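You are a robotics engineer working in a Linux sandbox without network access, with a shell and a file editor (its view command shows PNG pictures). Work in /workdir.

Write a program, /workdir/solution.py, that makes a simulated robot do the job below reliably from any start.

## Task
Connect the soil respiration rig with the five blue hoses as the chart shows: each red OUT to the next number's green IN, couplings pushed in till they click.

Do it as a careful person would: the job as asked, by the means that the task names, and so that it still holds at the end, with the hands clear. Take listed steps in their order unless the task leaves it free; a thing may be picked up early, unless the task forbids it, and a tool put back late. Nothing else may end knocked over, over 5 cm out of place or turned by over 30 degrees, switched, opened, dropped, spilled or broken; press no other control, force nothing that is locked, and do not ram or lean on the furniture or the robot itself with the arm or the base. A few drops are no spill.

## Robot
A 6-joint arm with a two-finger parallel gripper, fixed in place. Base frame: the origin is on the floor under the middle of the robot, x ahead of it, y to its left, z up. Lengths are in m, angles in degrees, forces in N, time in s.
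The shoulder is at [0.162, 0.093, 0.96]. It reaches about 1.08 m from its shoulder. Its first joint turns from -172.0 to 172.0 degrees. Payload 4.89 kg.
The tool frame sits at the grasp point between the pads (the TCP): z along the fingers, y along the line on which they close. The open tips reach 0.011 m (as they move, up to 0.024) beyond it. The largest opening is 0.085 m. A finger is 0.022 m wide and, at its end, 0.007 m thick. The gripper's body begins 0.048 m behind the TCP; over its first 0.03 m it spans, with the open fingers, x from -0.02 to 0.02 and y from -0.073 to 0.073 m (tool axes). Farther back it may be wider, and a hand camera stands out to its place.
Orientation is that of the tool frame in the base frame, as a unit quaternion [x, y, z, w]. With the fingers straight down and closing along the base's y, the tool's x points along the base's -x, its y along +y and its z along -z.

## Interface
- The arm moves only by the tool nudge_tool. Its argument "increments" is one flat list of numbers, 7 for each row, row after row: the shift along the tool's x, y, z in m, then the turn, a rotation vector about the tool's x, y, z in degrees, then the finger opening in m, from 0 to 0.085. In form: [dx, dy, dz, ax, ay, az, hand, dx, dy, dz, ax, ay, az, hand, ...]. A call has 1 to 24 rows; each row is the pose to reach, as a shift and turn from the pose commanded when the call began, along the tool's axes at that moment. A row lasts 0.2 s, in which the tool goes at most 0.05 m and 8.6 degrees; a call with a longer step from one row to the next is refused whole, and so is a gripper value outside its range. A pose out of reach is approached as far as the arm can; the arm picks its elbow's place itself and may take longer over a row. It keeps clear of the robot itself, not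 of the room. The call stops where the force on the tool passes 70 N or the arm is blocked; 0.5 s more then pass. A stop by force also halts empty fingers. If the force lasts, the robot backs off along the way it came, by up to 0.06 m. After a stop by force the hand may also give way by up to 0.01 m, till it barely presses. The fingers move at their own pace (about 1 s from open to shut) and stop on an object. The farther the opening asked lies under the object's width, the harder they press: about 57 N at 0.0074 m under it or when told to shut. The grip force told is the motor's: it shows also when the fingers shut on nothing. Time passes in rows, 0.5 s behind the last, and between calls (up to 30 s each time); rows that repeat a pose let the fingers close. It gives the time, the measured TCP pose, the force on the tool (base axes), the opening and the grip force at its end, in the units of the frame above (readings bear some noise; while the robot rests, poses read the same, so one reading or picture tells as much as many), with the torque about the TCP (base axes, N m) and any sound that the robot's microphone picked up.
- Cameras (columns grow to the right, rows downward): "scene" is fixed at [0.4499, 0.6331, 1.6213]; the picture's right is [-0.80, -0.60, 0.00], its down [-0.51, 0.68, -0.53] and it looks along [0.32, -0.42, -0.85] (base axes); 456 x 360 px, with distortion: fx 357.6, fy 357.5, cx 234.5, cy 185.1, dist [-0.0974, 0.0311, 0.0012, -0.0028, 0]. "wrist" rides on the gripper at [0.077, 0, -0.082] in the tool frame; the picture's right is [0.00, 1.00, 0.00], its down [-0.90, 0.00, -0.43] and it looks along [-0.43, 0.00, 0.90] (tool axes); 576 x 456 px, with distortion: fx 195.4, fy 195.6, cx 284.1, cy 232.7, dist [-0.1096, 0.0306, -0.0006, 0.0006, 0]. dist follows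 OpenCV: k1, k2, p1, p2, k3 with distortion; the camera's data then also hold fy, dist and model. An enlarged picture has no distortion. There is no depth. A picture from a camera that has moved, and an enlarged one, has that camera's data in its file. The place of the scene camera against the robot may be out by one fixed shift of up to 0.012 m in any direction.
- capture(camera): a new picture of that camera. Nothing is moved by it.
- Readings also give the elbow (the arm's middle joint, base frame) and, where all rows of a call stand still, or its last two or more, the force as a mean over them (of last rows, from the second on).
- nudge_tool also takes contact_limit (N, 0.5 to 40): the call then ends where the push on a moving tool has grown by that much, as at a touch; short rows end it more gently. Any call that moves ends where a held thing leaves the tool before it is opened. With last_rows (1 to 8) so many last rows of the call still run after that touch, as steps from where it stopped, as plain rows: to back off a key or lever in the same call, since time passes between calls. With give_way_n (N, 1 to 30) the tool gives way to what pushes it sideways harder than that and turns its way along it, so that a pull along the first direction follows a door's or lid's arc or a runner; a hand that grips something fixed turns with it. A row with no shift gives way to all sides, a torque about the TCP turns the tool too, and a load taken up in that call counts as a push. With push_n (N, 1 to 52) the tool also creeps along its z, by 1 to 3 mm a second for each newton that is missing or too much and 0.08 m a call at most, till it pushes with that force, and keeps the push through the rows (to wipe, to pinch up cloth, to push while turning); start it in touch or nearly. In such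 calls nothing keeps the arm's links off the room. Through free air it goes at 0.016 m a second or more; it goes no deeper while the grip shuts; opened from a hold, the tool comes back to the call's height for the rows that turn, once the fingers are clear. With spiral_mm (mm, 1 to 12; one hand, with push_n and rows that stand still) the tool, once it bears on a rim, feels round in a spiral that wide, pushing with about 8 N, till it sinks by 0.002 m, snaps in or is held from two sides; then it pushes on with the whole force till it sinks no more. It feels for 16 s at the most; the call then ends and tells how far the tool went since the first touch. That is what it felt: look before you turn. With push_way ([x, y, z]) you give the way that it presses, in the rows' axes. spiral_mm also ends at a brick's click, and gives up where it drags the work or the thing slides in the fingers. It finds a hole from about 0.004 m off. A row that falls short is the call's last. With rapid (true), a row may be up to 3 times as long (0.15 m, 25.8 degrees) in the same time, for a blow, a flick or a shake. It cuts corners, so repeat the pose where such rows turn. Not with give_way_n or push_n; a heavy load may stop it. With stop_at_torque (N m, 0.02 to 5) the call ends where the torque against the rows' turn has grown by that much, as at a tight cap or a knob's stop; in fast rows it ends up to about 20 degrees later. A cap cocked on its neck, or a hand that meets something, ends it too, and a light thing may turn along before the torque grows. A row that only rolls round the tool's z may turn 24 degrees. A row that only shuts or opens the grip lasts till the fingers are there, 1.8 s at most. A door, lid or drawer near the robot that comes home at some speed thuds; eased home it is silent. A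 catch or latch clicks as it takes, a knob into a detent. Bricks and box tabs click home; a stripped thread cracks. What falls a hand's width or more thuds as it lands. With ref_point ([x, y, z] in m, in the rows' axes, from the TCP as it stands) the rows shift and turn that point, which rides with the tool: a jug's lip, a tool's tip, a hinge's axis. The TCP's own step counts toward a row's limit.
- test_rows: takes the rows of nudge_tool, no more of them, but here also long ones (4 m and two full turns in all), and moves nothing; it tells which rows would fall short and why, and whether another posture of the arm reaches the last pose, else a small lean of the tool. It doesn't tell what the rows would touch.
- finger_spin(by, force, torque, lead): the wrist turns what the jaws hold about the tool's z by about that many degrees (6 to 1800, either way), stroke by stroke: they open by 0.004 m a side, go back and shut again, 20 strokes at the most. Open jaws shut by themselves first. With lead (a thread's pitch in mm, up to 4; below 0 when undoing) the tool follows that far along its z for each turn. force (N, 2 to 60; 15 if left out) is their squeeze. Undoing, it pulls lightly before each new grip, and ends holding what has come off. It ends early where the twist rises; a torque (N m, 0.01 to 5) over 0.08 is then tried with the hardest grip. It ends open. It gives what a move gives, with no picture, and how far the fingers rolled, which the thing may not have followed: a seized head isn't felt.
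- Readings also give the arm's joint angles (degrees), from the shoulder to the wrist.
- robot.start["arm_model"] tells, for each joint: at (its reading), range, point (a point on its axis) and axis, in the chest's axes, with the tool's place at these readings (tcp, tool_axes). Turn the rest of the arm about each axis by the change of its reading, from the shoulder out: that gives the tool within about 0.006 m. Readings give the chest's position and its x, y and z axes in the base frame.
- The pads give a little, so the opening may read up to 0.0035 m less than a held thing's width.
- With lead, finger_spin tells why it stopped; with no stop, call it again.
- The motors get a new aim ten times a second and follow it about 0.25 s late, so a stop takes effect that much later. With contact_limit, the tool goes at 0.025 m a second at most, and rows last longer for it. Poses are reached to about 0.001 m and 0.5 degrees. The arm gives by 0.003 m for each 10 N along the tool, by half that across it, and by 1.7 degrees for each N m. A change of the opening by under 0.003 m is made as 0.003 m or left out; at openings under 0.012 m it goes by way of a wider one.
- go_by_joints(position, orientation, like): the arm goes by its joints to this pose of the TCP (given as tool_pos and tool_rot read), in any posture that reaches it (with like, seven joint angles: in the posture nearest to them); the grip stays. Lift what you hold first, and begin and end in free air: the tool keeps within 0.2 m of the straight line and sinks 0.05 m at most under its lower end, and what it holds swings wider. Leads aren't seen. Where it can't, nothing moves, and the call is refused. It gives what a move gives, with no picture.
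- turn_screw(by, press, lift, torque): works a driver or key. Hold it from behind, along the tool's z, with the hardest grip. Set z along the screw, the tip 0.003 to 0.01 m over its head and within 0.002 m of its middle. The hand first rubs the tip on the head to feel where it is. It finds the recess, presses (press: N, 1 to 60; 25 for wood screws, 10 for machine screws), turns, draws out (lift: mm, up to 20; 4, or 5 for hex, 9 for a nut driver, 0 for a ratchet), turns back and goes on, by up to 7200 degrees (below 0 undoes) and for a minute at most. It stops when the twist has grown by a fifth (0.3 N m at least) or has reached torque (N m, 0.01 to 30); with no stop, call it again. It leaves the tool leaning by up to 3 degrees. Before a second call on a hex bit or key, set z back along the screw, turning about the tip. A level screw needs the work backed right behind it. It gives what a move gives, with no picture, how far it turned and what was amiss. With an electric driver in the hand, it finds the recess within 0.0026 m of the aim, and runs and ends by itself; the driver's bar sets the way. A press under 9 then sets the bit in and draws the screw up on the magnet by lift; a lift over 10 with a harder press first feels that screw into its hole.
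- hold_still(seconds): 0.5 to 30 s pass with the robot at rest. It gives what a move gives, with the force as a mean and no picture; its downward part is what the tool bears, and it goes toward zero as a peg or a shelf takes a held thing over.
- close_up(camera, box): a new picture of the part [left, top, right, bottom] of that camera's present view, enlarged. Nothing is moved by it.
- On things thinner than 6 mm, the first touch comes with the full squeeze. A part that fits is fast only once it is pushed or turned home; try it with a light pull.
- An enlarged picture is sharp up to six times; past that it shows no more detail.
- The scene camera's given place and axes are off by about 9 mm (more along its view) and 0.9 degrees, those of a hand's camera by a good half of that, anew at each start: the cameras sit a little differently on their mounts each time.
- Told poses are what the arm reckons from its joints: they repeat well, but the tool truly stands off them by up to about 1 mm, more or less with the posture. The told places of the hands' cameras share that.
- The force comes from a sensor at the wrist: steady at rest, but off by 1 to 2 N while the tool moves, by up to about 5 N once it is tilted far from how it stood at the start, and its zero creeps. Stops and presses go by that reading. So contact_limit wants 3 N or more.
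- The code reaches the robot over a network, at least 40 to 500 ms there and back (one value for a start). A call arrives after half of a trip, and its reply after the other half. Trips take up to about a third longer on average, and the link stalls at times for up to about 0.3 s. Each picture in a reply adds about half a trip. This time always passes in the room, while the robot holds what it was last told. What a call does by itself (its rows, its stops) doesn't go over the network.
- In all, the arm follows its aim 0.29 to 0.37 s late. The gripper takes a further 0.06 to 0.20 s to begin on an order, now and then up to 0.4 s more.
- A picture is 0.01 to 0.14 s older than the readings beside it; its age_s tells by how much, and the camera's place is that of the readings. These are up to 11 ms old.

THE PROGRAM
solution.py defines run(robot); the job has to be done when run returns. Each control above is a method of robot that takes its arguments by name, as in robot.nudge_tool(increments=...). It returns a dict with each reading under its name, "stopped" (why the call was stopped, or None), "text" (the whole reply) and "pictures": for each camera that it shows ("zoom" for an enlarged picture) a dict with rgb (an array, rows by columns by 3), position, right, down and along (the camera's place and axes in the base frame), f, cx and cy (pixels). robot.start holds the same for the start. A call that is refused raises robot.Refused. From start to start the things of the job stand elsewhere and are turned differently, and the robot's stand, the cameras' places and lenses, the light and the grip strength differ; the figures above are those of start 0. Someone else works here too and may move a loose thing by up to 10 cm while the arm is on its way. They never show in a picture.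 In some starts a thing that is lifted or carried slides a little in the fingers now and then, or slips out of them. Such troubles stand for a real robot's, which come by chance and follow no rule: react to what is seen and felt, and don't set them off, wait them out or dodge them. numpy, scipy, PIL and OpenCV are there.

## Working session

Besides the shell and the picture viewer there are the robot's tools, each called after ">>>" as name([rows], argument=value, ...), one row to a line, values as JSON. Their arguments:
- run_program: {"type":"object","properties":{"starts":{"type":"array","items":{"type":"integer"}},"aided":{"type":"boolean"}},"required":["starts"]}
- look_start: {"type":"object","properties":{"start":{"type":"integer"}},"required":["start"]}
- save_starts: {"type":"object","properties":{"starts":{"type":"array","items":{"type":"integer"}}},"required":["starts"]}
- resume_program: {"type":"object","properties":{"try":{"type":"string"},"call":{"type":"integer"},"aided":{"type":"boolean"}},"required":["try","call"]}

Start 0 reads:
time_s: 0.0
tool_pos: [0.5045, -0.2888, 1.0658]
tool_rot: [0.0, 1.0, 0.0, 0.0]
contact_force: [0.0, 0.0, 0.0]
ft_torque: [0.0, 0.0, 0.0]
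finger_gap: 0.085
grasp_force: 0.0
joint angles: [-47.6, 3.8, 0.0, 97.4, 101.2, 90.0, -47.7]
elbow: [0.0842, -0.0161, 1.3839]
chest position: [-0.0001, 0.0001, 0.96]
chest axes: [[1.0, 0.0, 0.0], [0.0, 1.0, 0.0], [0.0, 0.0, 1.0]]
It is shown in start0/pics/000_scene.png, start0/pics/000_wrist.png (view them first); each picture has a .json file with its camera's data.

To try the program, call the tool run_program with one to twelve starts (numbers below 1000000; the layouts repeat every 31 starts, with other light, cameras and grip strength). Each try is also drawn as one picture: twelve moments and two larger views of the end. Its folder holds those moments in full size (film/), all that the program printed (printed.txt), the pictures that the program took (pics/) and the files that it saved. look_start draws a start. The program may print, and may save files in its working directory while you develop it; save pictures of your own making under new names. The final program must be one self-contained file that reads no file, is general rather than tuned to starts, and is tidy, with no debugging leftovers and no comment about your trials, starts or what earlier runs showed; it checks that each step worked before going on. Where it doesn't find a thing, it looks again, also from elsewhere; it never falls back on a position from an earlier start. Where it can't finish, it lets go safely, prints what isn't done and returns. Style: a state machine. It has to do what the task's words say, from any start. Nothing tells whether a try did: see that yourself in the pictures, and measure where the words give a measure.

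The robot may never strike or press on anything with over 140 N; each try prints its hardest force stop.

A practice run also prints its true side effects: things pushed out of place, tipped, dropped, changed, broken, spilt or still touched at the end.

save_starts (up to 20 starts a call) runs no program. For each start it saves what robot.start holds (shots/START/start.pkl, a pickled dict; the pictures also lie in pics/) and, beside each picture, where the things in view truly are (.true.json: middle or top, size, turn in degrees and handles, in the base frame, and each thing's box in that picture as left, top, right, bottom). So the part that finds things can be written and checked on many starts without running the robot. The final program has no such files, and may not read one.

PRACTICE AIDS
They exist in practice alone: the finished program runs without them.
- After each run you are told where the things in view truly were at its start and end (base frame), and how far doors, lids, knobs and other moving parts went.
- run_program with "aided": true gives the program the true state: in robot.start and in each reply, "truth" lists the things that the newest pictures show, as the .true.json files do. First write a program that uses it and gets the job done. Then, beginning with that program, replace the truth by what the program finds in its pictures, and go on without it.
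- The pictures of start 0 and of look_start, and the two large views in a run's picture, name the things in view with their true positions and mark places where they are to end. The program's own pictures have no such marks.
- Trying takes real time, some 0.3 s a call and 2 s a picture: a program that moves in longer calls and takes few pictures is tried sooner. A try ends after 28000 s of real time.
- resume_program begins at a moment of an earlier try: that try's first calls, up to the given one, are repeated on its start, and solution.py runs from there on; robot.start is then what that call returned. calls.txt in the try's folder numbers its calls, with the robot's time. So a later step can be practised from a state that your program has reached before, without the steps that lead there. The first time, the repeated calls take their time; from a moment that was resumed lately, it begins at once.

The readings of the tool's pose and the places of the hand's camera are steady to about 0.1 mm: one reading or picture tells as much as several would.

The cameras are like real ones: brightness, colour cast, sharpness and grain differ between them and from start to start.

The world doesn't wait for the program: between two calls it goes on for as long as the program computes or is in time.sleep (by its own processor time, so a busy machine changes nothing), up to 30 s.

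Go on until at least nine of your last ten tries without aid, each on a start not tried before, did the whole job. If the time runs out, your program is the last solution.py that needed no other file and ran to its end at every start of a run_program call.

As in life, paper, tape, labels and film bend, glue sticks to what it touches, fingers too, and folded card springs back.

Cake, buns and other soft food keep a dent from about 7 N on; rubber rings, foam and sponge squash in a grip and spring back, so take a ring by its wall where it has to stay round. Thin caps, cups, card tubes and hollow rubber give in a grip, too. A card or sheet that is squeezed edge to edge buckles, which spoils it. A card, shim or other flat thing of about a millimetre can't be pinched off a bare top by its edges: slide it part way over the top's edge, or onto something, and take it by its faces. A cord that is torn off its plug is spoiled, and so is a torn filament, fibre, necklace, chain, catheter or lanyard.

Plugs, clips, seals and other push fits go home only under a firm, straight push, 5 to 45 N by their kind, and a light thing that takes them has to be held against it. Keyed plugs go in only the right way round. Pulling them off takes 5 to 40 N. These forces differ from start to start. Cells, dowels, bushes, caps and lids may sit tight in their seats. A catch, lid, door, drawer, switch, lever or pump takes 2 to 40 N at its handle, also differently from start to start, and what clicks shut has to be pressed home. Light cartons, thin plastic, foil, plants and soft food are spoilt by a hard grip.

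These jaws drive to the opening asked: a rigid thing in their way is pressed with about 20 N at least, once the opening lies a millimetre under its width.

```bash
cd /workdir; ls -laR . | head -50; cat start0/pics/*.json; nproc; python3 -V
```

```text
.:
total 16
drwxr-xr-x  4 agent agent 4096 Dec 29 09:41 .
drwxr-xr-x 22 root  root  4096 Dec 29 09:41 ..
drwxr-xr-x  2 agent agent 4096 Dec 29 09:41 pics
drwxr-xr-x  3 agent agent 4096 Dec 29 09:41 start0

./pics:
total 8
drwxr-xr-x 2 agent agent 4096 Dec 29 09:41 .
drwxr-xr-x 4 agent agent 4096 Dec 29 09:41 ..

./start0:
total 12
drwxr-xr-x 3 agent agent 4096 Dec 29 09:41 .
drwxr-xr-x 4 agent agent 4096 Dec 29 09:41 ..
drwxr-xr-x 2 agent agent 4096 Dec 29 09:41 pics

./start0/pics:
total 664
drwxr-xr-x 2 agent agent   4096 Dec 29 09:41 .
drwxr-xr-x 3 agent agent   4096 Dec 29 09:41 ..
-rw-r--r-- 1 agent agent    278 Jan  1  1970 000_scene.json
-rw-r--r-- 1 agent agent 278115 Jan  1  1970 000_scene.png
-rw-r--r-- 1 agent agent    277 Jan  1  1970 000_wrist.json
-rw-r--r-- 1 agent agent 384276 Jan  1  1970 000_wrist.png
{"position": [0.4499, 0.6331, 1.6213], "right": [-0.7964, -0.6047, 0.0], "down": [-0.5136, 0.6764, -0.5279], "along": [0.3192, -0.4204, -0.8493], "f": 357.6, "cx": 234.5, "cy": 185.1, "fy": 357.5, "dist": [-0.0974, 0.0311, 0.0012, -0.0028, 0], "model": "radial", "age_s": 0.122}{"position": [0.4279, -0.2899, 1.1471], "right": [-0.0003, 1.0, -0.0004], "down": [0.9024, 0.0005, 0.4309], "along": [0.4309, -0.0002, -0.9024], "f": 195.4, "cx": 284.1, "cy": 232.7, "fy": 195.6, "dist": [-0.1096, 0.0306, -0.0006, 0.0006, 0], "model": "radial", "age_s": 0.045}2
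Python 3.13.15
```

View /workdir/start0/pics/000_scene.png

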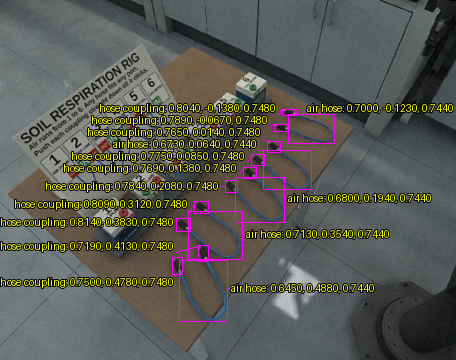

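View /workdir/start0/pics/000_wrist.png

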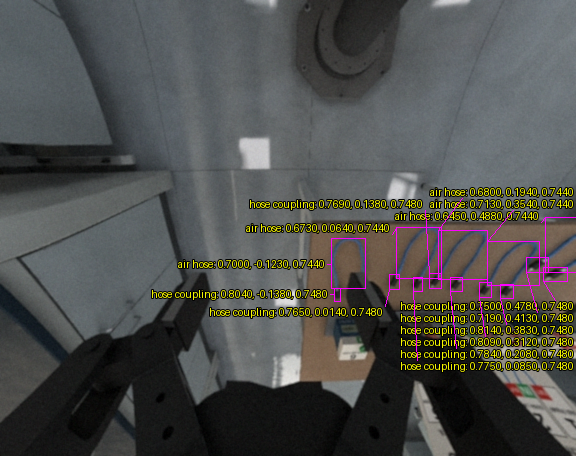

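>>> save_starts(starts=[0,1,2,3,4,5,6,7,8,9,10,11,12,13,14,15,16,17,18,19])

```text
shots/0: start.pkl, pics/000_scene.true.json, pics/000_wrist.true.json
shots/1: start.pkl, pics/000_scene.true.json, pics/000_wrist.true.json
shots/2: start.pkl, pics/000_scene.true.json, pics/000_wrist.true.json
shots/3: start.pkl, pics/000_scene.true.json, pics/000_wrist.true.json
shots/4: start.pkl, pics/000_scene.true.json, pics/000_wrist.true.json
shots/5: start.pkl, pics/000_scene.true.json, pics/000_wrist.true.json
shots/6: start.pkl, pics/000_scene.true.json, pics/000_wrist.true.json
shots/7: start.pkl, pics/000_scene.true.json, pics/000_wrist.true.json
shots/8: start.pkl, pics/000_scene.true.json, pics/000_wrist.true.json
shots/9: start.pkl, pics/000_scene.true.json, pics/000_wrist.true.json
shots/10: start.pkl, pics/000_scene.true.json, pics/000_wrist.true.json
shots/11: start.pkl, pics/000_scene.true.json, pics/000_wrist.true.json
shots/12: start.pkl, pics/000_scene.true.json, pics/000_wrist.true.json
shots/13: start.pkl, pics/000_scene.true.json, pics/000_wrist.true.json
shots/14: start.pkl, pics/000_scene.true.json, pics/000_wrist.true.json
shots/15: start.pkl, pics/000_scene.true.json, pics/000_wrist.true.json
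shots/16: start.pkl, pics/000_scene.true.json, pics/000_wrist.true.json
shots/17: start.pkl, pics/000_scene.true.json, pics/000_wrist.true.json
shots/18: start.pkl, pics/000_scene.true.json, pics/000_wrist.true.json
shots/19: start.pkl, pics/000_scene.true.json, pics/000_wrist.true.json
```

```bash
cd /workdir; ls -R shots | head -30; cat shots/0/pics/*scene*.true.json
```

```text
shots:
0
1
10
11
12
13
14
15
16
17
18
19
2
3
4
5
6
7
8
9

shots/0:
pics
start.pkl

shots/0/pics:
000_scene.json
000_scene.png
000_scene.true.json
{"time_s": 0.0, "things": [{"name": "air hose", "centre": [0.645, 0.488, 0.744], "corners": [[0.729, 0.488, 0.748], [0.603, 0.533, 0.743], [0.586, 0.494, 0.743], [0.698, 0.423, 0.748]], "top_z": 0.748, "box": [179, 260, 227, 321]}, {"name": "hose coupling", "centre": [0.75, 0.478, 0.748], "size": [0.016, 0.016, 0.049], "yaw": -116.0, "tilt": 90, "foot_top_z": [0.74, 0.756], "box": [172, 257, 182, 274]}, {"name": "hose coupling", "centre": [0.719, 0.413, 0.748], "size": [0.016, 0.016, 0.049], "yaw": -116.0, "tilt": 90, "foot_top_z": [0.74, 0.756], "box": [198, 245, 208, 261]}, {"name": "air hose", "centre": [0.713, 0.354, 0.744], "corners": [[0.791, 0.385, 0.748], [0.657, 0.38, 0.743], [0.656, 0.338, 0.743], [0.786, 0.313, 0.748]], "top_z": 0.748, "box": [188, 211, 242, 259]}, {"name": "hose coupling", "centre": [0.814, 0.383, 0.748], "size": [0.016, 0.016, 0.049], "yaw": -94.0, "tilt": 90, "foot_top_z": [0.74, 0.756], "box": [176, 218, 190, 231]}, {"name": "hose coupling", "centre": [0.809, 0.312, 0.748], "size": [0.016, 0.016, 0.049], "yaw": -94.0, "tilt": 90, "foot_top_z": [0.74, 0.756], "box": [194, 201, 208, 213]}, {"name": "air hose", "centre": [0.68, 0.194, 0.744], "corners": [[0.762, 0.213, 0.748], [0.634, 0.231, 0.743], [0.621, 0.186, 0.743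], [0.747, 0.142, 0.748]], "top_z": 0.748, "box": [235, 177, 284, 222]}, {"name": "hose coupling", "centre": [0.784, 0.208, 0.748], "size": [0.016, 0.016, 0.049], "yaw": -102.0, "tilt": 90, "foot_top_z": [0.74, 0.756], "box": [225, 180, 237, 192]}, {"name": "hose coupling", "centre": [0.769, 0.138, 0.748], "size": [0.016, 0.016, 0.049], "yaw": -102.0, "tilt": 90, "foot_top_z": [0.74, 0.756], "box": [243, 167, 256, 178]}, {"name": "air hose", "centre": [0.673, 0.064, 0.744], "corners": [[0.753, 0.088, 0.748], [0.625, 0.098, 0.743], [0.614, 0.051, 0.743], [0.743, 0.017, 0.748]], "top_z": 0.748, "box": [263, 150, 311, 189]}, {"name": "hose coupling", "centre": [0.775, 0.085, 0.748], "size": [0.016, 0.016, 0.049], "yaw": -98.0, "tilt": 90, "foot_top_z": [0.74, 0.756], "box": [251, 154, 264, 165]}, {"name": "hose coupling", "centre": [0.765, 0.014, 0.748], "size": [0.016, 0.016, 0.049], "yaw": -98.0, "tilt": 90, "foot_top_z": [0.74, 0.756], "box": [267, 141, 280, 152]}, {"name": "air hose", "centre": [0.7, -0.123, 0.744], "corners": [[0.782, -0.142, 0.748], [0.767, -0.072, 0.748], [0.644, -0.108, 0.743], [0.65, -0.155, 0.743]], "top_z": 0.748, "box": [288, 114, 334, 143]}, {"name": "hose coupling", "centre": [0.789, -0.067, 0.748], "size": [0.016, 0.016, 0.049], "yaw": -78.0, "tilt": 90, "foot_top_z": [0.74, 0.756], "box": [274, 124, 289, 131]}, {"name": "hose coupling", "centre": [0.804, -0.138, 0.748], "size": [0.016, 0.016, 0.049], "yaw": -78.0, "tilt": 90, "foot_top_z": [0.74, 0.756], "box": [282, 109, 296, 115]}]}
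```

```bash
cd /workdir; cat > /tmp/a.py <<'E'
import pickle, numpy as np, cv2
d=pickle.load(open('shots/0/start.pkl','rb'))
for k,v in d.items():
    if k=='pictures':
        for c,p in v.items(): print(c,{a:(b if a!='rgb' else b.shape) for a,b in p.items()})
    else: print(k,':',v)
ims=[]
for s in range(12):
    d=pickle.load(open(f'shots/{s}/start.pkl','rb'))
    ims.append(d['pictures']['scene']['rgb'])
    print(s,d['tool_pos'],d['tool_rot'],d['pictures']['scene']['position'],d['pictures']['scene']['rgb'].shape, d['pictures']['wrist']['rgb'].shape,d['pictures']['wrist']['f'])
ims=[cv2.resize(i,(456,360)) for i in ims]
m=np.vstack([np.hstack(ims[i*4:i*4+4]) for i in range(3)])
cv2.imwrite('pics/m.png',m[...,::-1])
cv2.imwrite('pics/s0.png',cv2.resize(ims[0],None,fx=3,fy=3,interpolation=cv2.INTER_CUBIC)[...,::-1])
E
python3 /tmp/a.py
```

```text
stopped : None
text : time_s: 0.0
tool_pos: [0.5045, -0.2888, 1.0658]
tool_rot: [0.0, 1.0, 0.0, 0.0]
contact_force: [0.0, 0.0, 0.0]
ft_torque: [0.0, 0.0, 0.0]
finger_gap: 0.085
grasp_force: 0.0
joint angles: [-47.6, 3.8, 0.0, 97.4, 101.2, 90.0, -47.7]
elbow: [0.0842, -0.0161, 1.3839]
chest position: [-0.0001, 0.0001, 0.96]
chest axes: [[1.0, 0.0, 0.0], [0.0, 1.0, 0.0], [0.0, 0.0, 1.0]]
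time_s : 0.0
tool_pos : [0.5045, -0.2888, 1.0658]
tool_rot : [0.0, 1.0, 0.0, 0.0]
contact_force : [0.0, 0.0, 0.0]
ft_torque : [0.0, 0.0, 0.0]
finger_gap : 0.085
grasp_force : 0.0
joint angles : [-47.6, 3.8, 0.0, 97.4, 101.2, 90.0, -47.7]
elbow : [0.0842, -0.0161, 1.3839]
chest position : [-0.0001, 0.0001, 0.96]
chest axes : [[1.0, 0.0, 0.0], [0.0, 1.0, 0.0], [0.0, 0.0, 1.0]]
scene {'position': array([0.4499, 0.6331, 1.6213]), 'right': array([-0.7964, -0.6047,  0.    ]), 'down': array([-0.5136,  0.6764, -0.5279]), 'along': array([ 0.3192, -0.4204, -0.8493]), 'f': 357.6, 'cx': 234.5, 'cy': 185.1, 'fy': 357.5, 'dist': array([-0.0974,  0.0311,  0.0012, -0.0028,  0.    ]), 'model': 'radial', 'age_s': 0.122, 'rgb': (360, 456, 3)}
wrist {'position': array([ 0.4279, -0.2899,  1.1471]), 'right': array([-3.e-04,  1.e+00, -4.e-04]), 'down': array([9.024e-01, 5.000e-04, 4.309e-01]), 'along': array([ 4.309e-01, -2.000e-04, -9.024e-01]), 'f': 195.4, 'cx': 284.1, 'cy': 232.7, 'fy': 195.6, 'dist': array([-0.1096,  0.0306, -0.0006,  0.0006,  0.    ]), 'model': 'radial', 'age_s': 0.045, 'rgb': (456, 576, 3)}
arm_model : {'at': [-47.65, 3.82, 0.0, 97.39, 101.21, 89.99, -47.69], 'range': [[-170.0, 170.0], [-95.0, 112.0], [0.0, 0.0], [2.0, 164.0], [-66.0, 273.0], [-170.0, 170.0], [-175.0, 175.0]], 'point': [[0.06, 0.0, 0.0], [0.162, 0.093, 0.0], [0.162, 0.093, 0.0], [0.0842, -0.0162, 0.4241], [0.3433, -0.3004, 0.3479], [0.4371, -0.2148, 0.3479], [0.5045, -0.2887, 0.2479]], 'axis': [[0.0, 0.0, 1.0], [0.739, 0.6737, 0.0], [0.0, 0.0, 0.0], [0.739, 0.6737, 0.0], [-0.739, -0.6737, 0.0], [-0.6737, 0.739, 0.0], [0.0002, 0.0002, -1.0]], 'slides': [False, False, False, False, False, False, False], 'tcp': [0.5046, -0.2887, 0.1058], 'tool_axes': [[-1.0, -0.0008, -0.0002], [-0.0008, 1.0, 0.0002], [0.0002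, 0.0002, -1.0]]}
0 [0.5045, -0.2888, 1.0658] [0.0, 1.0, 0.0, 0.0] [0.4499 0.6331 1.6213] (360, 456, 3) (456, 576, 3) 195.4
1 [0.3582, 0.3793, 1.0968] [0.0, 1.0, 0.0, 0.0] [0.6389 0.6802 1.6217] (360, 456, 3) (456, 576, 3) 195.4
2 [0.4877, 0.3999, 1.1259] [0.0, 1.0, 0.0, 0.0] [ 0.4591 -0.5746  1.2033] (360, 456, 3) (456, 576, 3) 195.4
3 [0.3703, 0.3371, 1.0835] [0.0, 1.0, 0.001, 0.001] [ 0.4556 -0.6264  1.2159] (360, 456, 3) (456, 576, 3) 195.4
4 [0.5484, 0.1809, 1.0203] [0.0, 1.0, 0.001, 0.001] [0.5683 0.9923 1.2377] (360, 456, 3) (456, 576, 3) 195.4
5 [0.5305, 0.18, 1.1179] [0.0, 1.0, 0.0, 0.0] [ 0.5989 -0.5033  1.1937] (360, 456, 3) (456, 576, 3) 195.4
6 [0.2479, 0.4107, 1.0194] [0.0, 1.0, 0.0, 0.001] [ 0.3865 -0.505   1.2449] (360, 456, 3) (456, 576, 3) 195.4
7 [0.3809, 0.3324, 1.1027] [0.0, 1.0, 0.0, 0.0] [ 0.3609 -0.5454  1.1951] (360, 456, 3) (456, 576, 3) 195.4
8 [0.2574, 0.5721, 1.0177] [0.0, 1.0, 0.0, 0.0] [ 0.3983 -0.5294  1.1121] (360, 456, 3) (456, 576, 3) 195.4
9 [0.5714, 0.2709, 1.0457] [-0.001, 1.0, -0.001, 0.0] [ 0.3976 -0.5742  1.2738] (360, 456, 3) (456, 576, 3) 195.4
10 [0.5502, 0.1073, 1.0405] [0.0, 1.0, 0.0, 0.0] [ 0.468  -0.5356  1.2547] (360, 456, 3) (456, 576, 3) 195.4
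11 [0.5386, 0.1542, 1.0197] [0.0, 1.0, 0.002, 0.0] [0.0939 0.8336 1.1677] (360, 456, 3) (456, 576, 3) 195.4
```

View /workdir/pics/m.png

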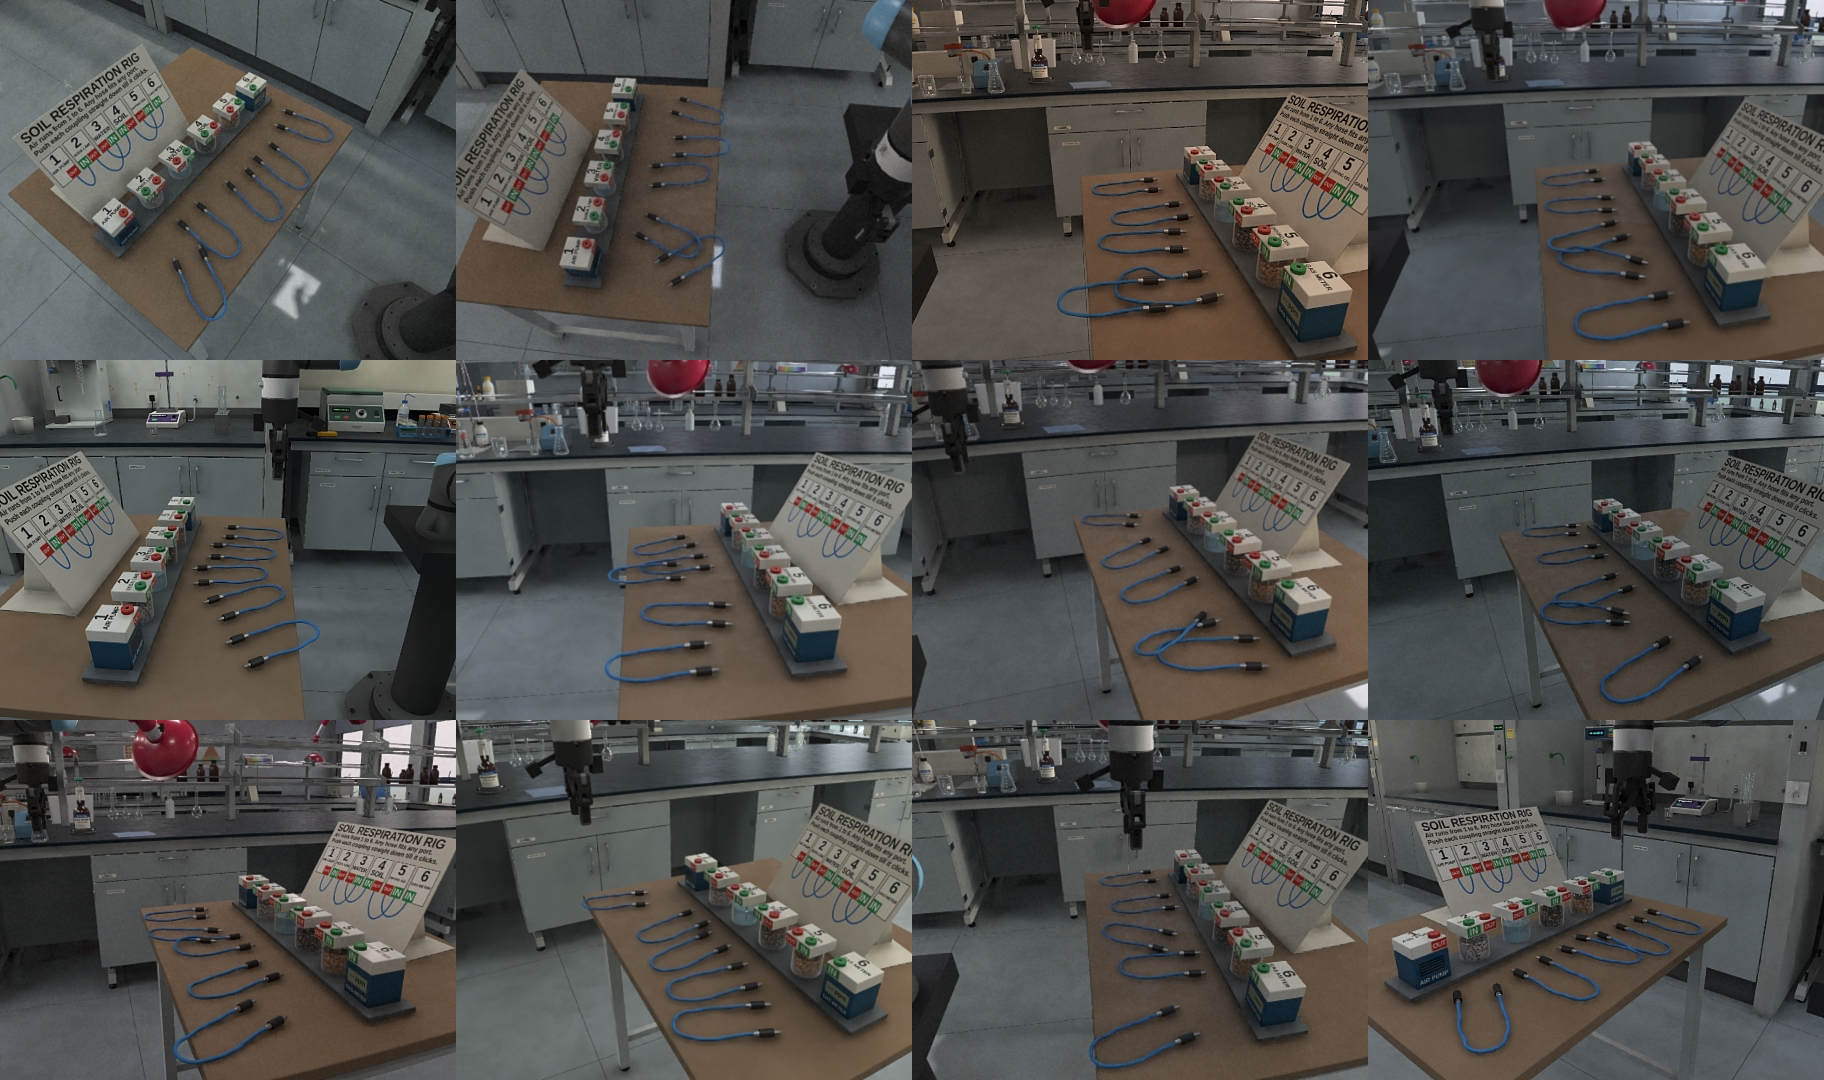

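View /workdir/pics/s0.png

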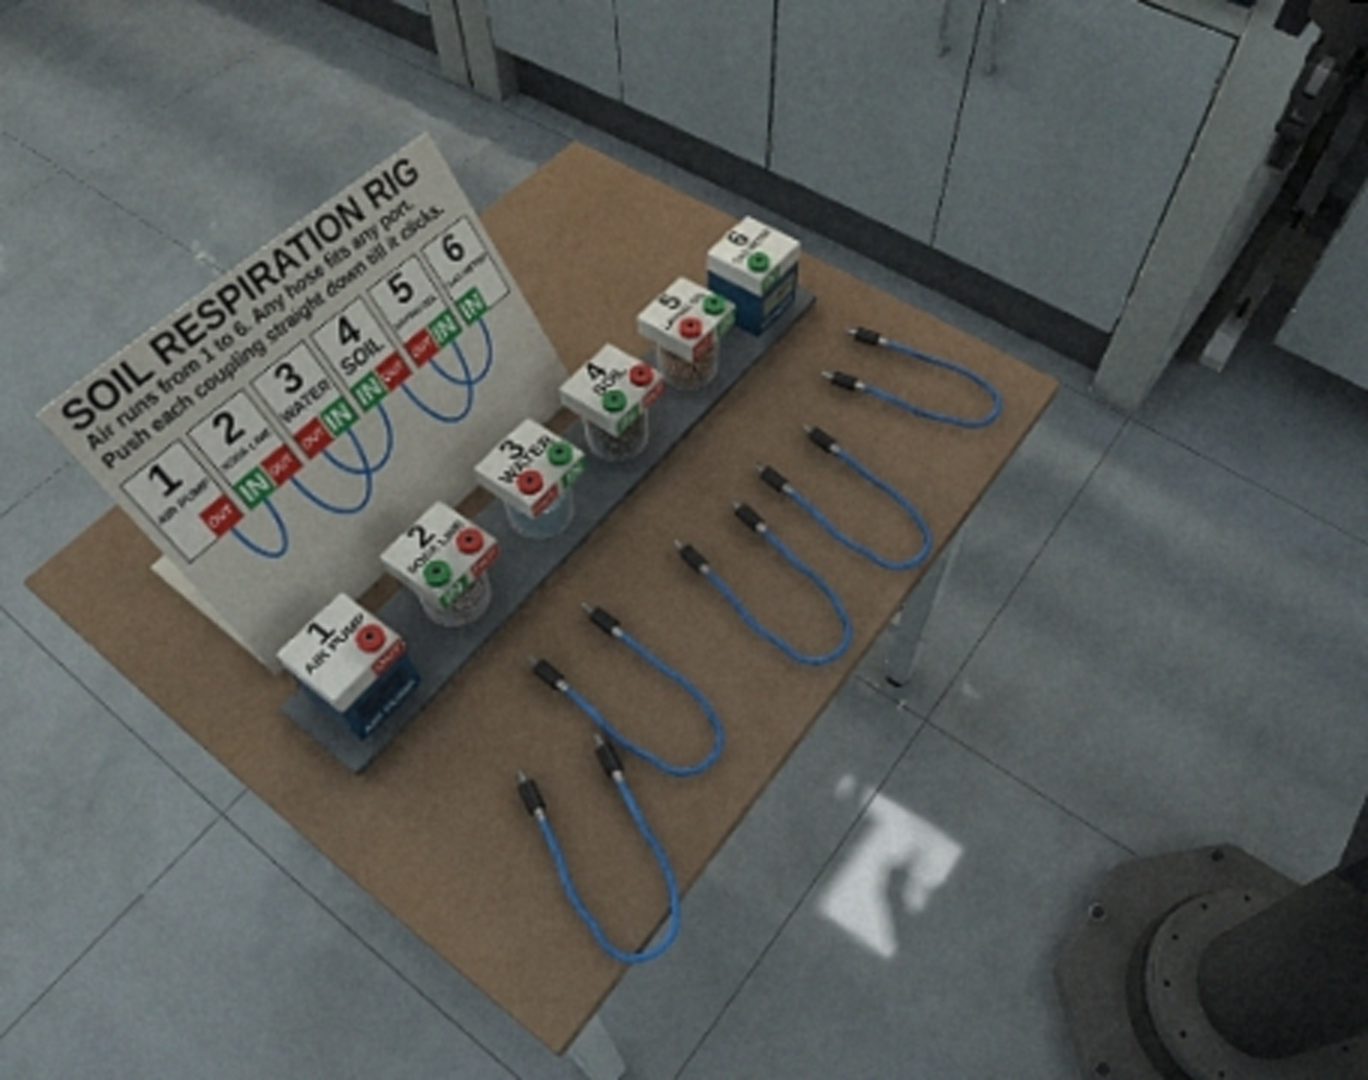

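```bash
cd /workdir; cat > solution.py <<'E'
import numpy as np, time, pickle
from scipy.spatial.transform import Rotation as Rot
def pose(r): return np.array(r['tool_pos']), Rot.from_quat(r['tool_rot']).as_matrix()
def run(robot):
    r=robot.start
    def move(p,R,g=0.085):
        nonlocal r
        p0,R0=pose(r)
        d=R0.T@(np.array(p)-p0); w=Rot.from_matrix(R0.T@R).as_rotvec(degrees=True)
        n=int(max(np.linalg.norm(d)/0.045,np.linalg.norm(w)/8))+1
        rows=[]
        for i in range(1,n+1): rows+=list(d*i/n)+list(w*i/n)+[g]
        t=time.time()
        r=robot.nudge_tool(increments=rows)
        print(time.time()-t,r['text'],list(r.keys()),list(r.get('pictures',{}).keys()))
    def zoom(cam,box):
        t=time.time()
        z=robot.close_up(camera=cam,box=box)
        print(time.time()-t,z['text'],{k:{a:(b if a!='rgb' else b.shape) for a,b in v.items()} for k,v in z['pictures'].items()})
    R0=np.diag([-1.,1,-1])
    zoom('scene',[10,40,180,200])
    zoom('scene',[80,160,180,260])
    move([0.8,0.2,1.0],R0)
    robot.capture(camera='wrist')
    move([0.85,0.3,0.93],R0)
    robot.capture(camera='wrist')
    zoom('wrist',[190,130,380,280])
    move([0.76,0.21,0.80],R0)
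    robot.capture(camera='wrist')
    zoom('wrist',[190,180,380,330])
    move([0.76,0.21,0.95],R0,0.0)
    move([0.76,0.21,0.95],R0,0.0)
    robot.capture(camera='wrist')
    move([0.7,0.21,0.95],Rot.from_euler('y',-60,degrees=True).as_matrix()@R0,0.085)
    robot.capture(camera='wrist')
    robot.capture(camera='scene')
    print(robot.test_rows(increments=[0,0,0.5,0,0,0,0.085]))
    print([a for a in dir(robot) if not a.startswith('_')])
E
```

```text
(no output)
```

>>> run_program(starts=[0], aided=true)

```text
start 0: the program ran to its end; ended at 19 s after 17 calls; force stops 0; side effects: none; picture: runs/002_start0/film.png
truly, at the start (base frame, m): air hose middle [0.645, 0.488, 0.744]; hose coupling middle [0.75, 0.478, 0.748], turned -116.0 degrees; hose coupling middle [0.719, 0.413, 0.748], turned -116.0 degrees; air hose middle [0.713, 0.354, 0.744]; hose coupling middle [0.814, 0.383, 0.748], turned -94.0 degrees; hose coupling middle [0.809, 0.312, 0.748], turned -94.0 degrees; air hose middle [0.68, 0.194, 0.744]; hose coupling middle [0.784, 0.208, 0.748], turned -102.0 degrees; hose coupling middle [0.769, 0.138, 0.748], turned -102.0 degrees; air hose middle [0.673, 0.064, 0.744]; hose coupling middle [0.775, 0.085, 0.748], turned -98.0 degrees; hose coupling middle [0.765, 0.014, 0.748], turned -98.0 degrees; air hose middle [0.7, -0.123, 0.744]; hose coupling middle [0.789, -0.067, 0.748], turned -78.0 degrees; hose coupling middle [0.804, -0.138, 0.748], turned -78.0 degrees
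truly, at the end (base frame, m): air hose middle [0.645, 0.488, 0.744]; hose coupling middle [0.75, 0.478, 0.748], turned -116.0 degrees; hose coupling middle [0.719, 0.413, 0.748], turned -116.0 degrees; air hose middle [0.713, 0.354, 0.744]; hose coupling middle [0.814, 0.383, 0.748], turned -94.0 degrees; hose coupling middle [0.809, 0.312, 0.748], turned -94.0 degrees; air hose middle [0.68, 0.194, 0.744]; hose coupling middle [0.784, 0.208, 0.748], turned -102.0 degrees; hose coupling middle [0.769, 0.138, 0.748], turned -102.0 degrees; air hose middle [0.673, 0.064, 0.744]; hose coupling middle [0.775, 0.085, 0.748], turned -98.0 degrees; hose coupling middle [0.765, 0.014, 0.748], turned -98.0 degrees; air hose middle [0.7, -0.123, 0.744]; hose coupling middle [0.789, -0.067, 0.748], turned -78.0 degrees; hose coupling middle [0.804, -0.138, 0.748], turned -78.0 degrees; soil respiration rig middle [0.93, 0.2, 0.793], turned -90.0 degrees
: [0.645, 0.488, 0.744], 'corners': [[0.729, 0.488, 0.748], [0.603, 0.533, 0.743], [0.586, 0.494, 0.743], [0.698, 0.423, 0.748]], 'top_z': 0.748}, {'name': 'hose coupling', 'centre': [0.75, 0.478, 0.748], 'size': [0.016, 0.016, 0.049], 'yaw': -116.0, 'tilt': 90, 'foot_top_z': [0.74, 0.756]}, {'name': 'hose coupling', 'centre': [0.719, 0.413, 0.748], 'size': [0.016, 0.016, 0.049], 'yaw': -116.0, 'tilt': 90, 'foot_top_z': [0.74, 0.756]}, {'name': 'air hose', 'centre': [0.713, 0.354, 0.744], 'corners': [[0.791, 0.385, 0.748], [0.657, 0.38, 0.743], [0.656, 0.338, 0.743], [0.786, 0.313, 0.748]], 'top_z': 0.748}, {'name': 'hose coupling', 'centre': [0.814, 0.383, 0.748], 'size': [0.016, 0.016, 0.049], 'yaw': -94.0, 'tilt': 90, 'foot_top_z': [0.74, 0.756]}, {'name': 'hose coupling', 'centre': [0.809, 0.312, 0.748], 'size': [0.016, 0.016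, 0.049], 'yaw': -94.0, 'tilt': 90, 'foot_top_z': [0.74, 0.756]}, {'name': 'air hose', 'centre': [0.68, 0.194, 0.744], 'corners': [[0.762, 0.213, 0.748], [0.634, 0.231, 0.743], [0.621, 0.186, 0.743], [0.747, 0.142, 0.748]], 'top_z': 0.748}, {'name': 'hose coupling', 'centre': [0.784, 0.208, 0.748], 'size': [0.016, 0.016, 0.049], 'yaw': -102.0, 'tilt': 90, 'foot_top_z': [0.74, 0.756]}, {'name': 'hose coupling', 'centre': [0.769, 0.138, 0.748], 'size': [0.016, 0.016, 0.049], 'yaw': -102.0, 'tilt': 90, 'foot_top_z': [0.74, 0.756]}, {'name': 'air hose', 'centre': [0.673, 0.064, 0.744], 'corners': [[0.753, 0.088, 0.748], [0.625, 0.098, 0.743], [0.614, 0.051, 0.743], [0.743, 0.017, 0.748]], 'top_z': 0.748}, {'name': 'hose coupling', 'centre': [0.775, 0.085, 0.748], 'size': [0.016, 0.016, 0.049], 'yaw': -98.0, 'tilt': 90, 'foot_top_z': [0.74, 0.756]}, {'name': 'hose coupling', 'centre': [0.765, 0.014, 0.748], 'size': [0.016, 0.016, 0.049], 'yaw': -98.0, 'tilt': 90, 'foot_top_z': [0.74, 0.756]}, {'name': 'air hose', 'centre': [0.7, -0.123, 0.744], 'corners': [[0.782, -0.142, 0.748], [0.767, -0.072, 0.748], [0.644, -0.108, 0.743], [0.65, -0.155, 0.743]], 'top_z': 0.748}, {'name': 'hose coupling', 'centre': [0.789, -0.067, 0.748], 'size': [0.016, 0.016, 0.049], 'yaw': -78.0, 'tilt': 90, 'foot_top_z': [0.74, 0.756]}, {'name': 'hose coupling', 'centre': [0.804, -0.138, 0.748], 'size': [0.016, 0.016, 0.049], 'yaw': -78.0, 'tilt': 90, 'foot_top_z': [0.74, 0.756]}, {'name': 'soil respiration rig', 'centre': [0.93, 0.2, 0.793], 'size': [0.71, 0.1, 0.107], 'yaw': -90.0, 'tilt': 0, 'foot_top_z': [0.74, 0.847]}], 'pictures': {}}
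['Refused', 'start']
```

```bash
cd /workdir; ls -R runs/002_start0; cut -c1-600 runs/002_start0/printed.txt | head -120; cat runs/002_start0/calls.txt | cut -c1-200
```

```text
runs/002_start0:
calls.txt
film
film.png
pics
printed.txt
solution.py

runs/002_start0/film:
00_0s.png
01_0s.png
02_5s.png
03_5s.png
04_11s.png
05_11s.png
06_18s.png
07_18s.png
08_18s.png
09_18s.png
10_19s.png
11_19s.png

runs/002_start0/pics:
000_scene.json
000_scene.png
000_wrist.json
000_wrist.png
001_zoom.json
001_zoom.png
002_zoom.json
002_zoom.png
005_wrist.json
005_wrist.png
007_wrist.json
007_wrist.png
008_zoom.json
008_zoom.png
011_wrist.json
011_wrist.png
012_zoom.json
012_zoom.png
015_wrist.json
015_wrist.png
018_wrist.json
018_wrist.png
019_scene.json
019_scene.png
0.5091128349304199 2.15 times; it has an f, cx and cy of its own {'zoom': {'position': array([0.4499, 0.6331, 1.6213]), 'right': array([-0.7964, -0.6047,  0.    ]), 'down': array([-0.5136,  0.6764, -0.5279]), 'along': array([ 0.3192, -0.4204, -0.8493]), 'f': 767.7, 'cx': 536.1, 'cy': 326.9, 'age_s': 0.091, 'rgb': (360, 456, 3)}}
0.5786280632019043 3.53 times; it has an f, cx and cy of its own {'zoom': {'position': array([0.4499, 0.6331, 1.6213]), 'right': array([-0.7964, -0.6047,  0.    ]), 'down': array([-0.5136,  0.6764, -0.5279]), 'along': array([ 0.3192, -0.4204, -0.8493]), 'f': 1263.0, 'cx': 601.7, 'cy': 90.3, 'age_s': 0.119, 'rgb': (360, 456, 3)}}
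2.3361058235168457 time_s: 5.2
tool_pos: [0.7993, 0.1993, 1.0001]
tool_rot: [0.0, 1.0, 0.0, 0.0]
contact_force: [0.3, 0.2, 0.1]
ft_torque: [-0.04, 0.05, 0.0]
finger_gap: 0.085
grasp_force: 0.0
joint angles: [5.0, 38.6, 0.0, 58.7, 97.3, 90.0, 5.0]
elbow: [0.3241, 0.0301, 1.292]
joints allow a turn about the tool's z of: [170.0, -180.0]
chest position: [-0.0001, 0.0001, 0.96]
chest axes: [[1.0, 0.0, 0.0], [0.0, 1.0, 0.0], [0.0, 0.0, 1.0]] ['stopped', 'text', 'time_s', 'tool_pos', 'tool_rot', 'contact_force', 'ft_torque', 'finger_gap', 'grasp_force', 'joint angles', 'elbow', "joints allow a turn about the tool's z of", 'chest position', 'chest axes', 'truth', 'pictures'] []
0.8855917453765869 time_s: 7.2
tool_pos: [0.8502, 0.3004, 0.9303]
tool_rot: [-0.001, 1.0, -0.001, -0.001]
contact_force: [-0.7, 0.5, -0.4]
ft_torque: [-0.07, -0.09, -0.02]
finger_gap: 0.085
grasp_force: 0.0
joint angles: [11.7, 54.2, 0.0, 41.0, 95.1, 90.1, 11.7]
elbow: [0.3959, 0.0771, 1.2079]
joints allow a turn about the tool's z of: [160.0, -180.0]
chest position: [-0.0001, 0.0002, 0.96]
chest axes: [[1.0, 0.0001, 0.0], [-0.0001, 1.0, 0.0], [0.0, 0.0, 1.0]] ['stopped', 'text', 'time_s', 'tool_pos', 'tool_rot', 'contact_force', 'ft_torque', 'finger_gap', 'grasp_force', 'joint angles', 'elbow', "joints allow a turn about the tool's z of", 'chest position', 'chest axes', 'truth', 'pictures'] []
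0.6701288223266602 2.87 times; it has an f, cx and cy of its own {'zoom': {'position': array([0.7736, 0.299 , 1.0112]), 'right': array([-5.e-04,  1.e+00, -3.e-04]), 'down': array([9.023e-01, 6.000e-04, 4.310e-01]), 'along': array([ 4.310e-01, -1.000e-04, -9.023e-01]), 'f': 561.4, 'cx': 285.5, 'cy': 312.4, 'age_s': 0.021, 'rgb': (454, 576, 3)}}
1.4750587940216064 time_s: 10.9
tool_pos: [0.7601, 0.2112, 0.7993]
tool_rot: [-0.001, 1.0, 0.0, 0.0]
contact_force: [0.0, 0.1, -0.6]
ft_torque: [-0.01, 0.02, 0.0]
finger_gap: 0.085
grasp_force: 0.1
joint angles: [6.2, 44.3, 0.0, 80.4, 124.7, 90.0, 6.2]
elbow: [0.354, 0.0391, 1.264]
joints allow a turn about the tool's z of: [160.0, -180.0]
chest position: [-0.0001, 0.0001, 0.96]
chest axes: [[1.0, 0.0, 0.0], [0.0, 1.0, 0.0], [0.0, 0.0, 1.0]] ['stopped', 'text', 'time_s', 'tool_pos', 'tool_rot', 'contact_force', 'ft_torque', 'finger_gap', 'grasp_force', 'joint angles', 'elbow', "joints allow a turn about the tool's z of", 'chest position', 'chest axes', 'truth', 'pictures'] []
0.5900247097015381 2.88 times; it has an f, cx and cy of its own {'zoom': {'position': array([0.6834, 0.2099, 0.8804]), 'right': array([-1.e-04,  1.e+00, -7.e-04]), 'down': array([9.023e-01, 4.000e-04, 4.310e-01]), 'along': array([ 4.310e-01, -6.000e-04, -9.023e-01]), 'f': 562.6, 'cx': 285.5, 'cy': 157.9, 'age_s': 0.034, 'rgb': (454, 576, 3)}}
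0.9815530776977539 time_s: 13.5
tool_pos: [0.7599, 0.2099, 0.9504]
tool_rot: [-0.001, 1.0, -0.001, 0.002]
contact_force: [0.0, 0.6, -0.5]
ft_torque: [-0.09, 0.01, -0.01]
finger_gap: 0.0
grasp_force: 25.1
joint angles: [6.2, 34.9, 0.0, 72.3, 107.5, 90.2, 6.1]
elbow: [0.3011, 0.0328, 1.308]
joints allow a turn about the tool's z of: [160.0, -180.0]
chest position: [-0.0001, 0.0001, 0.96]
chest axes: [[1.0, 0.0, 0.0], [0.0, 1.0, 0.0], [0.0, 0.0, 1.0]] ['stopped', 'text', 'time_s', 'tool_pos', 'tool_rot', 'contact_force', 'ft_torque', 'finger_gap', 'grasp_force', 'joint angles', 'elbow', "joints allow a turn about the tool's z of", 'chest position', 'chest axes', 'truth', 'pictures'] []
0.6978652477264404 time_s: 14.7
tool_pos: [0.7599, 0.21, 0.9501]
tool_rot: [0.003, 1.0, 0.003, -0.002]
contact_force: [-0.8, 0.3, -0.4]
ft_torque: [-0.05, -0.11, 0.0]
finger_gap: 0.0
grasp_force: 45.3
joint angles: [6.0, 35.1, 0.0, 72.1, 107.0, 89.7, 6.5]
elbow: [0.302, 0.0333, 1.308]
joints allow a turn about the tool's z of: [160.0, -180.0]
chest position: [-0.0001, 0.0001, 0.96]
chest axes: [[1.0, 0.0, 0.0], [0.0, 1.0, 0.0], [0.0, 0.0, 1.0]] ['stopped', 'text', 'time_s', 'tool_pos', 'tool_rot', 'contact_force', 'ft_torque', 'finger_gap', 'grasp_force', 'joint angles', 'elbow', "joints allow a turn about the tool's z of", 'chest position', 'chest axes', 'truth', 'pictures'] []
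1.6061668395996094 time_s: 17.7
tool_pos: [0.6998, 0.2103, 0.9493]
tool_rot: [0.0, 0.866, -0.001, 0.499]
contact_force: [-0.4, 0.9, 1.4]
ft_torque: [-0.01, 0.1, -0.15]
finger_gap: 0.085
grasp_force: 0.1
joint angles: [9.8, 30.6, 0.0, 119.9, 210.0, 98.6, 4.9]
elbow: [0.2718, 0.044, 1.3259]
joints allow a turn about the tool's z of: [170.0, -180.0]
chest position: [-0.0001, 0.0001, 0.96]
chest axes: [[1.0, 0.0, 0.0], [0.0, 1.0, 0.0], [0.0, 0.0, 1.0]] ['stopped', 'text', 'time_s', 'tool_pos', 'tool_rot', 'contact_force', 'ft_torque', 'finger_gap', 'grasp_force', 'joint angles', 'elbow', "joints allow a turn about the tool's z of", 'chest position', 'chest axes', 'truth', 'pictures'] []
{'stopped': None, 'text': 'would fall short: row 1 (row 1: joint 3 at its end (1 is at the shoulder); short by 0.044 m and 0.0 degrees; no clear posture reaches the last pose from here)', 'would fall short': 'row 1 (row 1: joint 3 at its end (1 is at the shoulder); short by 0.044 m and 0.0 degrees; no clear posture reaches the last pose from here)', 'truth': [{'name': 'air hose', 'centre': [0.645, 0.488, 0.744], 'corners': [[0.729, 0.488, 0.748], [0.603, 0.533, 0.743], [0.586, 0.494, 0.743], [0.698, 0.423, 0.748]], 'top_z': 0.748}, {'name': 'hose coupling', 'centre': [0.75, 0.478, 0.748], 'siz
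['Refused', 'start']
1 0.2 s close_up
2 0.6 s close_up
3 5.2 s nudge_tool
4 5.5 s capture
5 7.2 s nudge_tool
6 7.5 s capture
7 7.9 s close_up
8 10.9 s nudge_tool
9 11.2 s capture
10 11.6 s close_up
11 13.5 s nudge_tool
12 14.7 s nudge_tool
13 15.0 s capture
14 17.7 s nudge_tool
15 18.0 s capture
16 18.4 s capture
17 18.8 s test_rows
```

View /workdir/runs/002_start0/film.png

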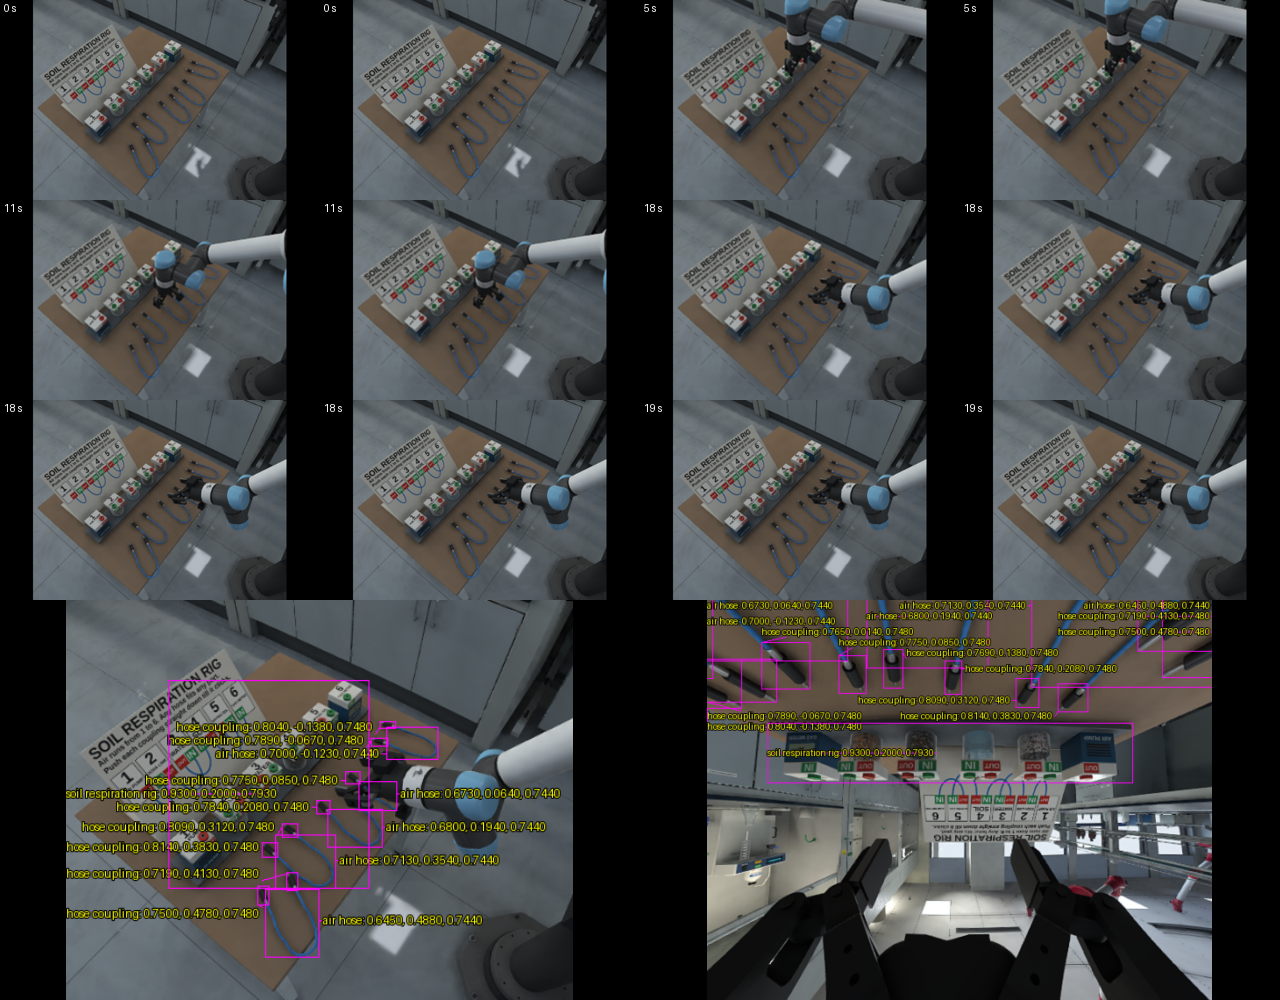

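```bash
cd /workdir; cat > mont.py <<'E'
#!/usr/bin/env python3
import sys,cv2,numpy as np,os
def mont(files,out,cols=3,size=(576,456),gamma=1.0):
    ims=[]
    for f in files:
        i=cv2.imread(f) if isinstance(f,str) else f
        s=min(size[0]/i.shape[1],size[1]/i.shape[0])
        i=cv2.resize(i,None,fx=s,fy=s,interpolation=cv2.INTER_AREA if s<1 else cv2.INTER_CUBIC)
        if gamma!=1: i=(255*(i/255.)**gamma).astype(np.uint8)
        c=np.zeros((size[1],size[0],3),np.uint8); c[:min(i.shape[0],size[1]),:min(i.shape[1],size[0])]=i[:size[1],:size[0]]
        if isinstance(f,str): cv2.putText(c,os.path.basename(f)[:-4],(4,16),0,0.55,(0,255,255),1,cv2.LINE_AA)
        ims.append(c)
    while len(ims)%cols: ims.append(np.zeros_like(ims[0]))
    cv2.imwrite(out,np.vstack([np.hstack(ims[i:i+cols]) for i in range(0,len(ims),cols)]))
if __name__=='__main__':
    cols=int(os.environ.get('C',3)); w=int(os.environ.get('W',576))
    mont(sys.argv[1:],os.environ.get('O','/workdir/pics/m.png'),cols,(w,int(w*456/576)),float(os.environ.get('G',1)))
E
cd runs/002_start0/pics; python3 /workdir/mont.py 001_zoom.png 002_zoom.png 005_wrist.png 007_wrist.png 008_zoom.png 011_wrist.png 012_zoom.png 015_wrist.png 018_wrist.png
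```

```text
(no output)
```

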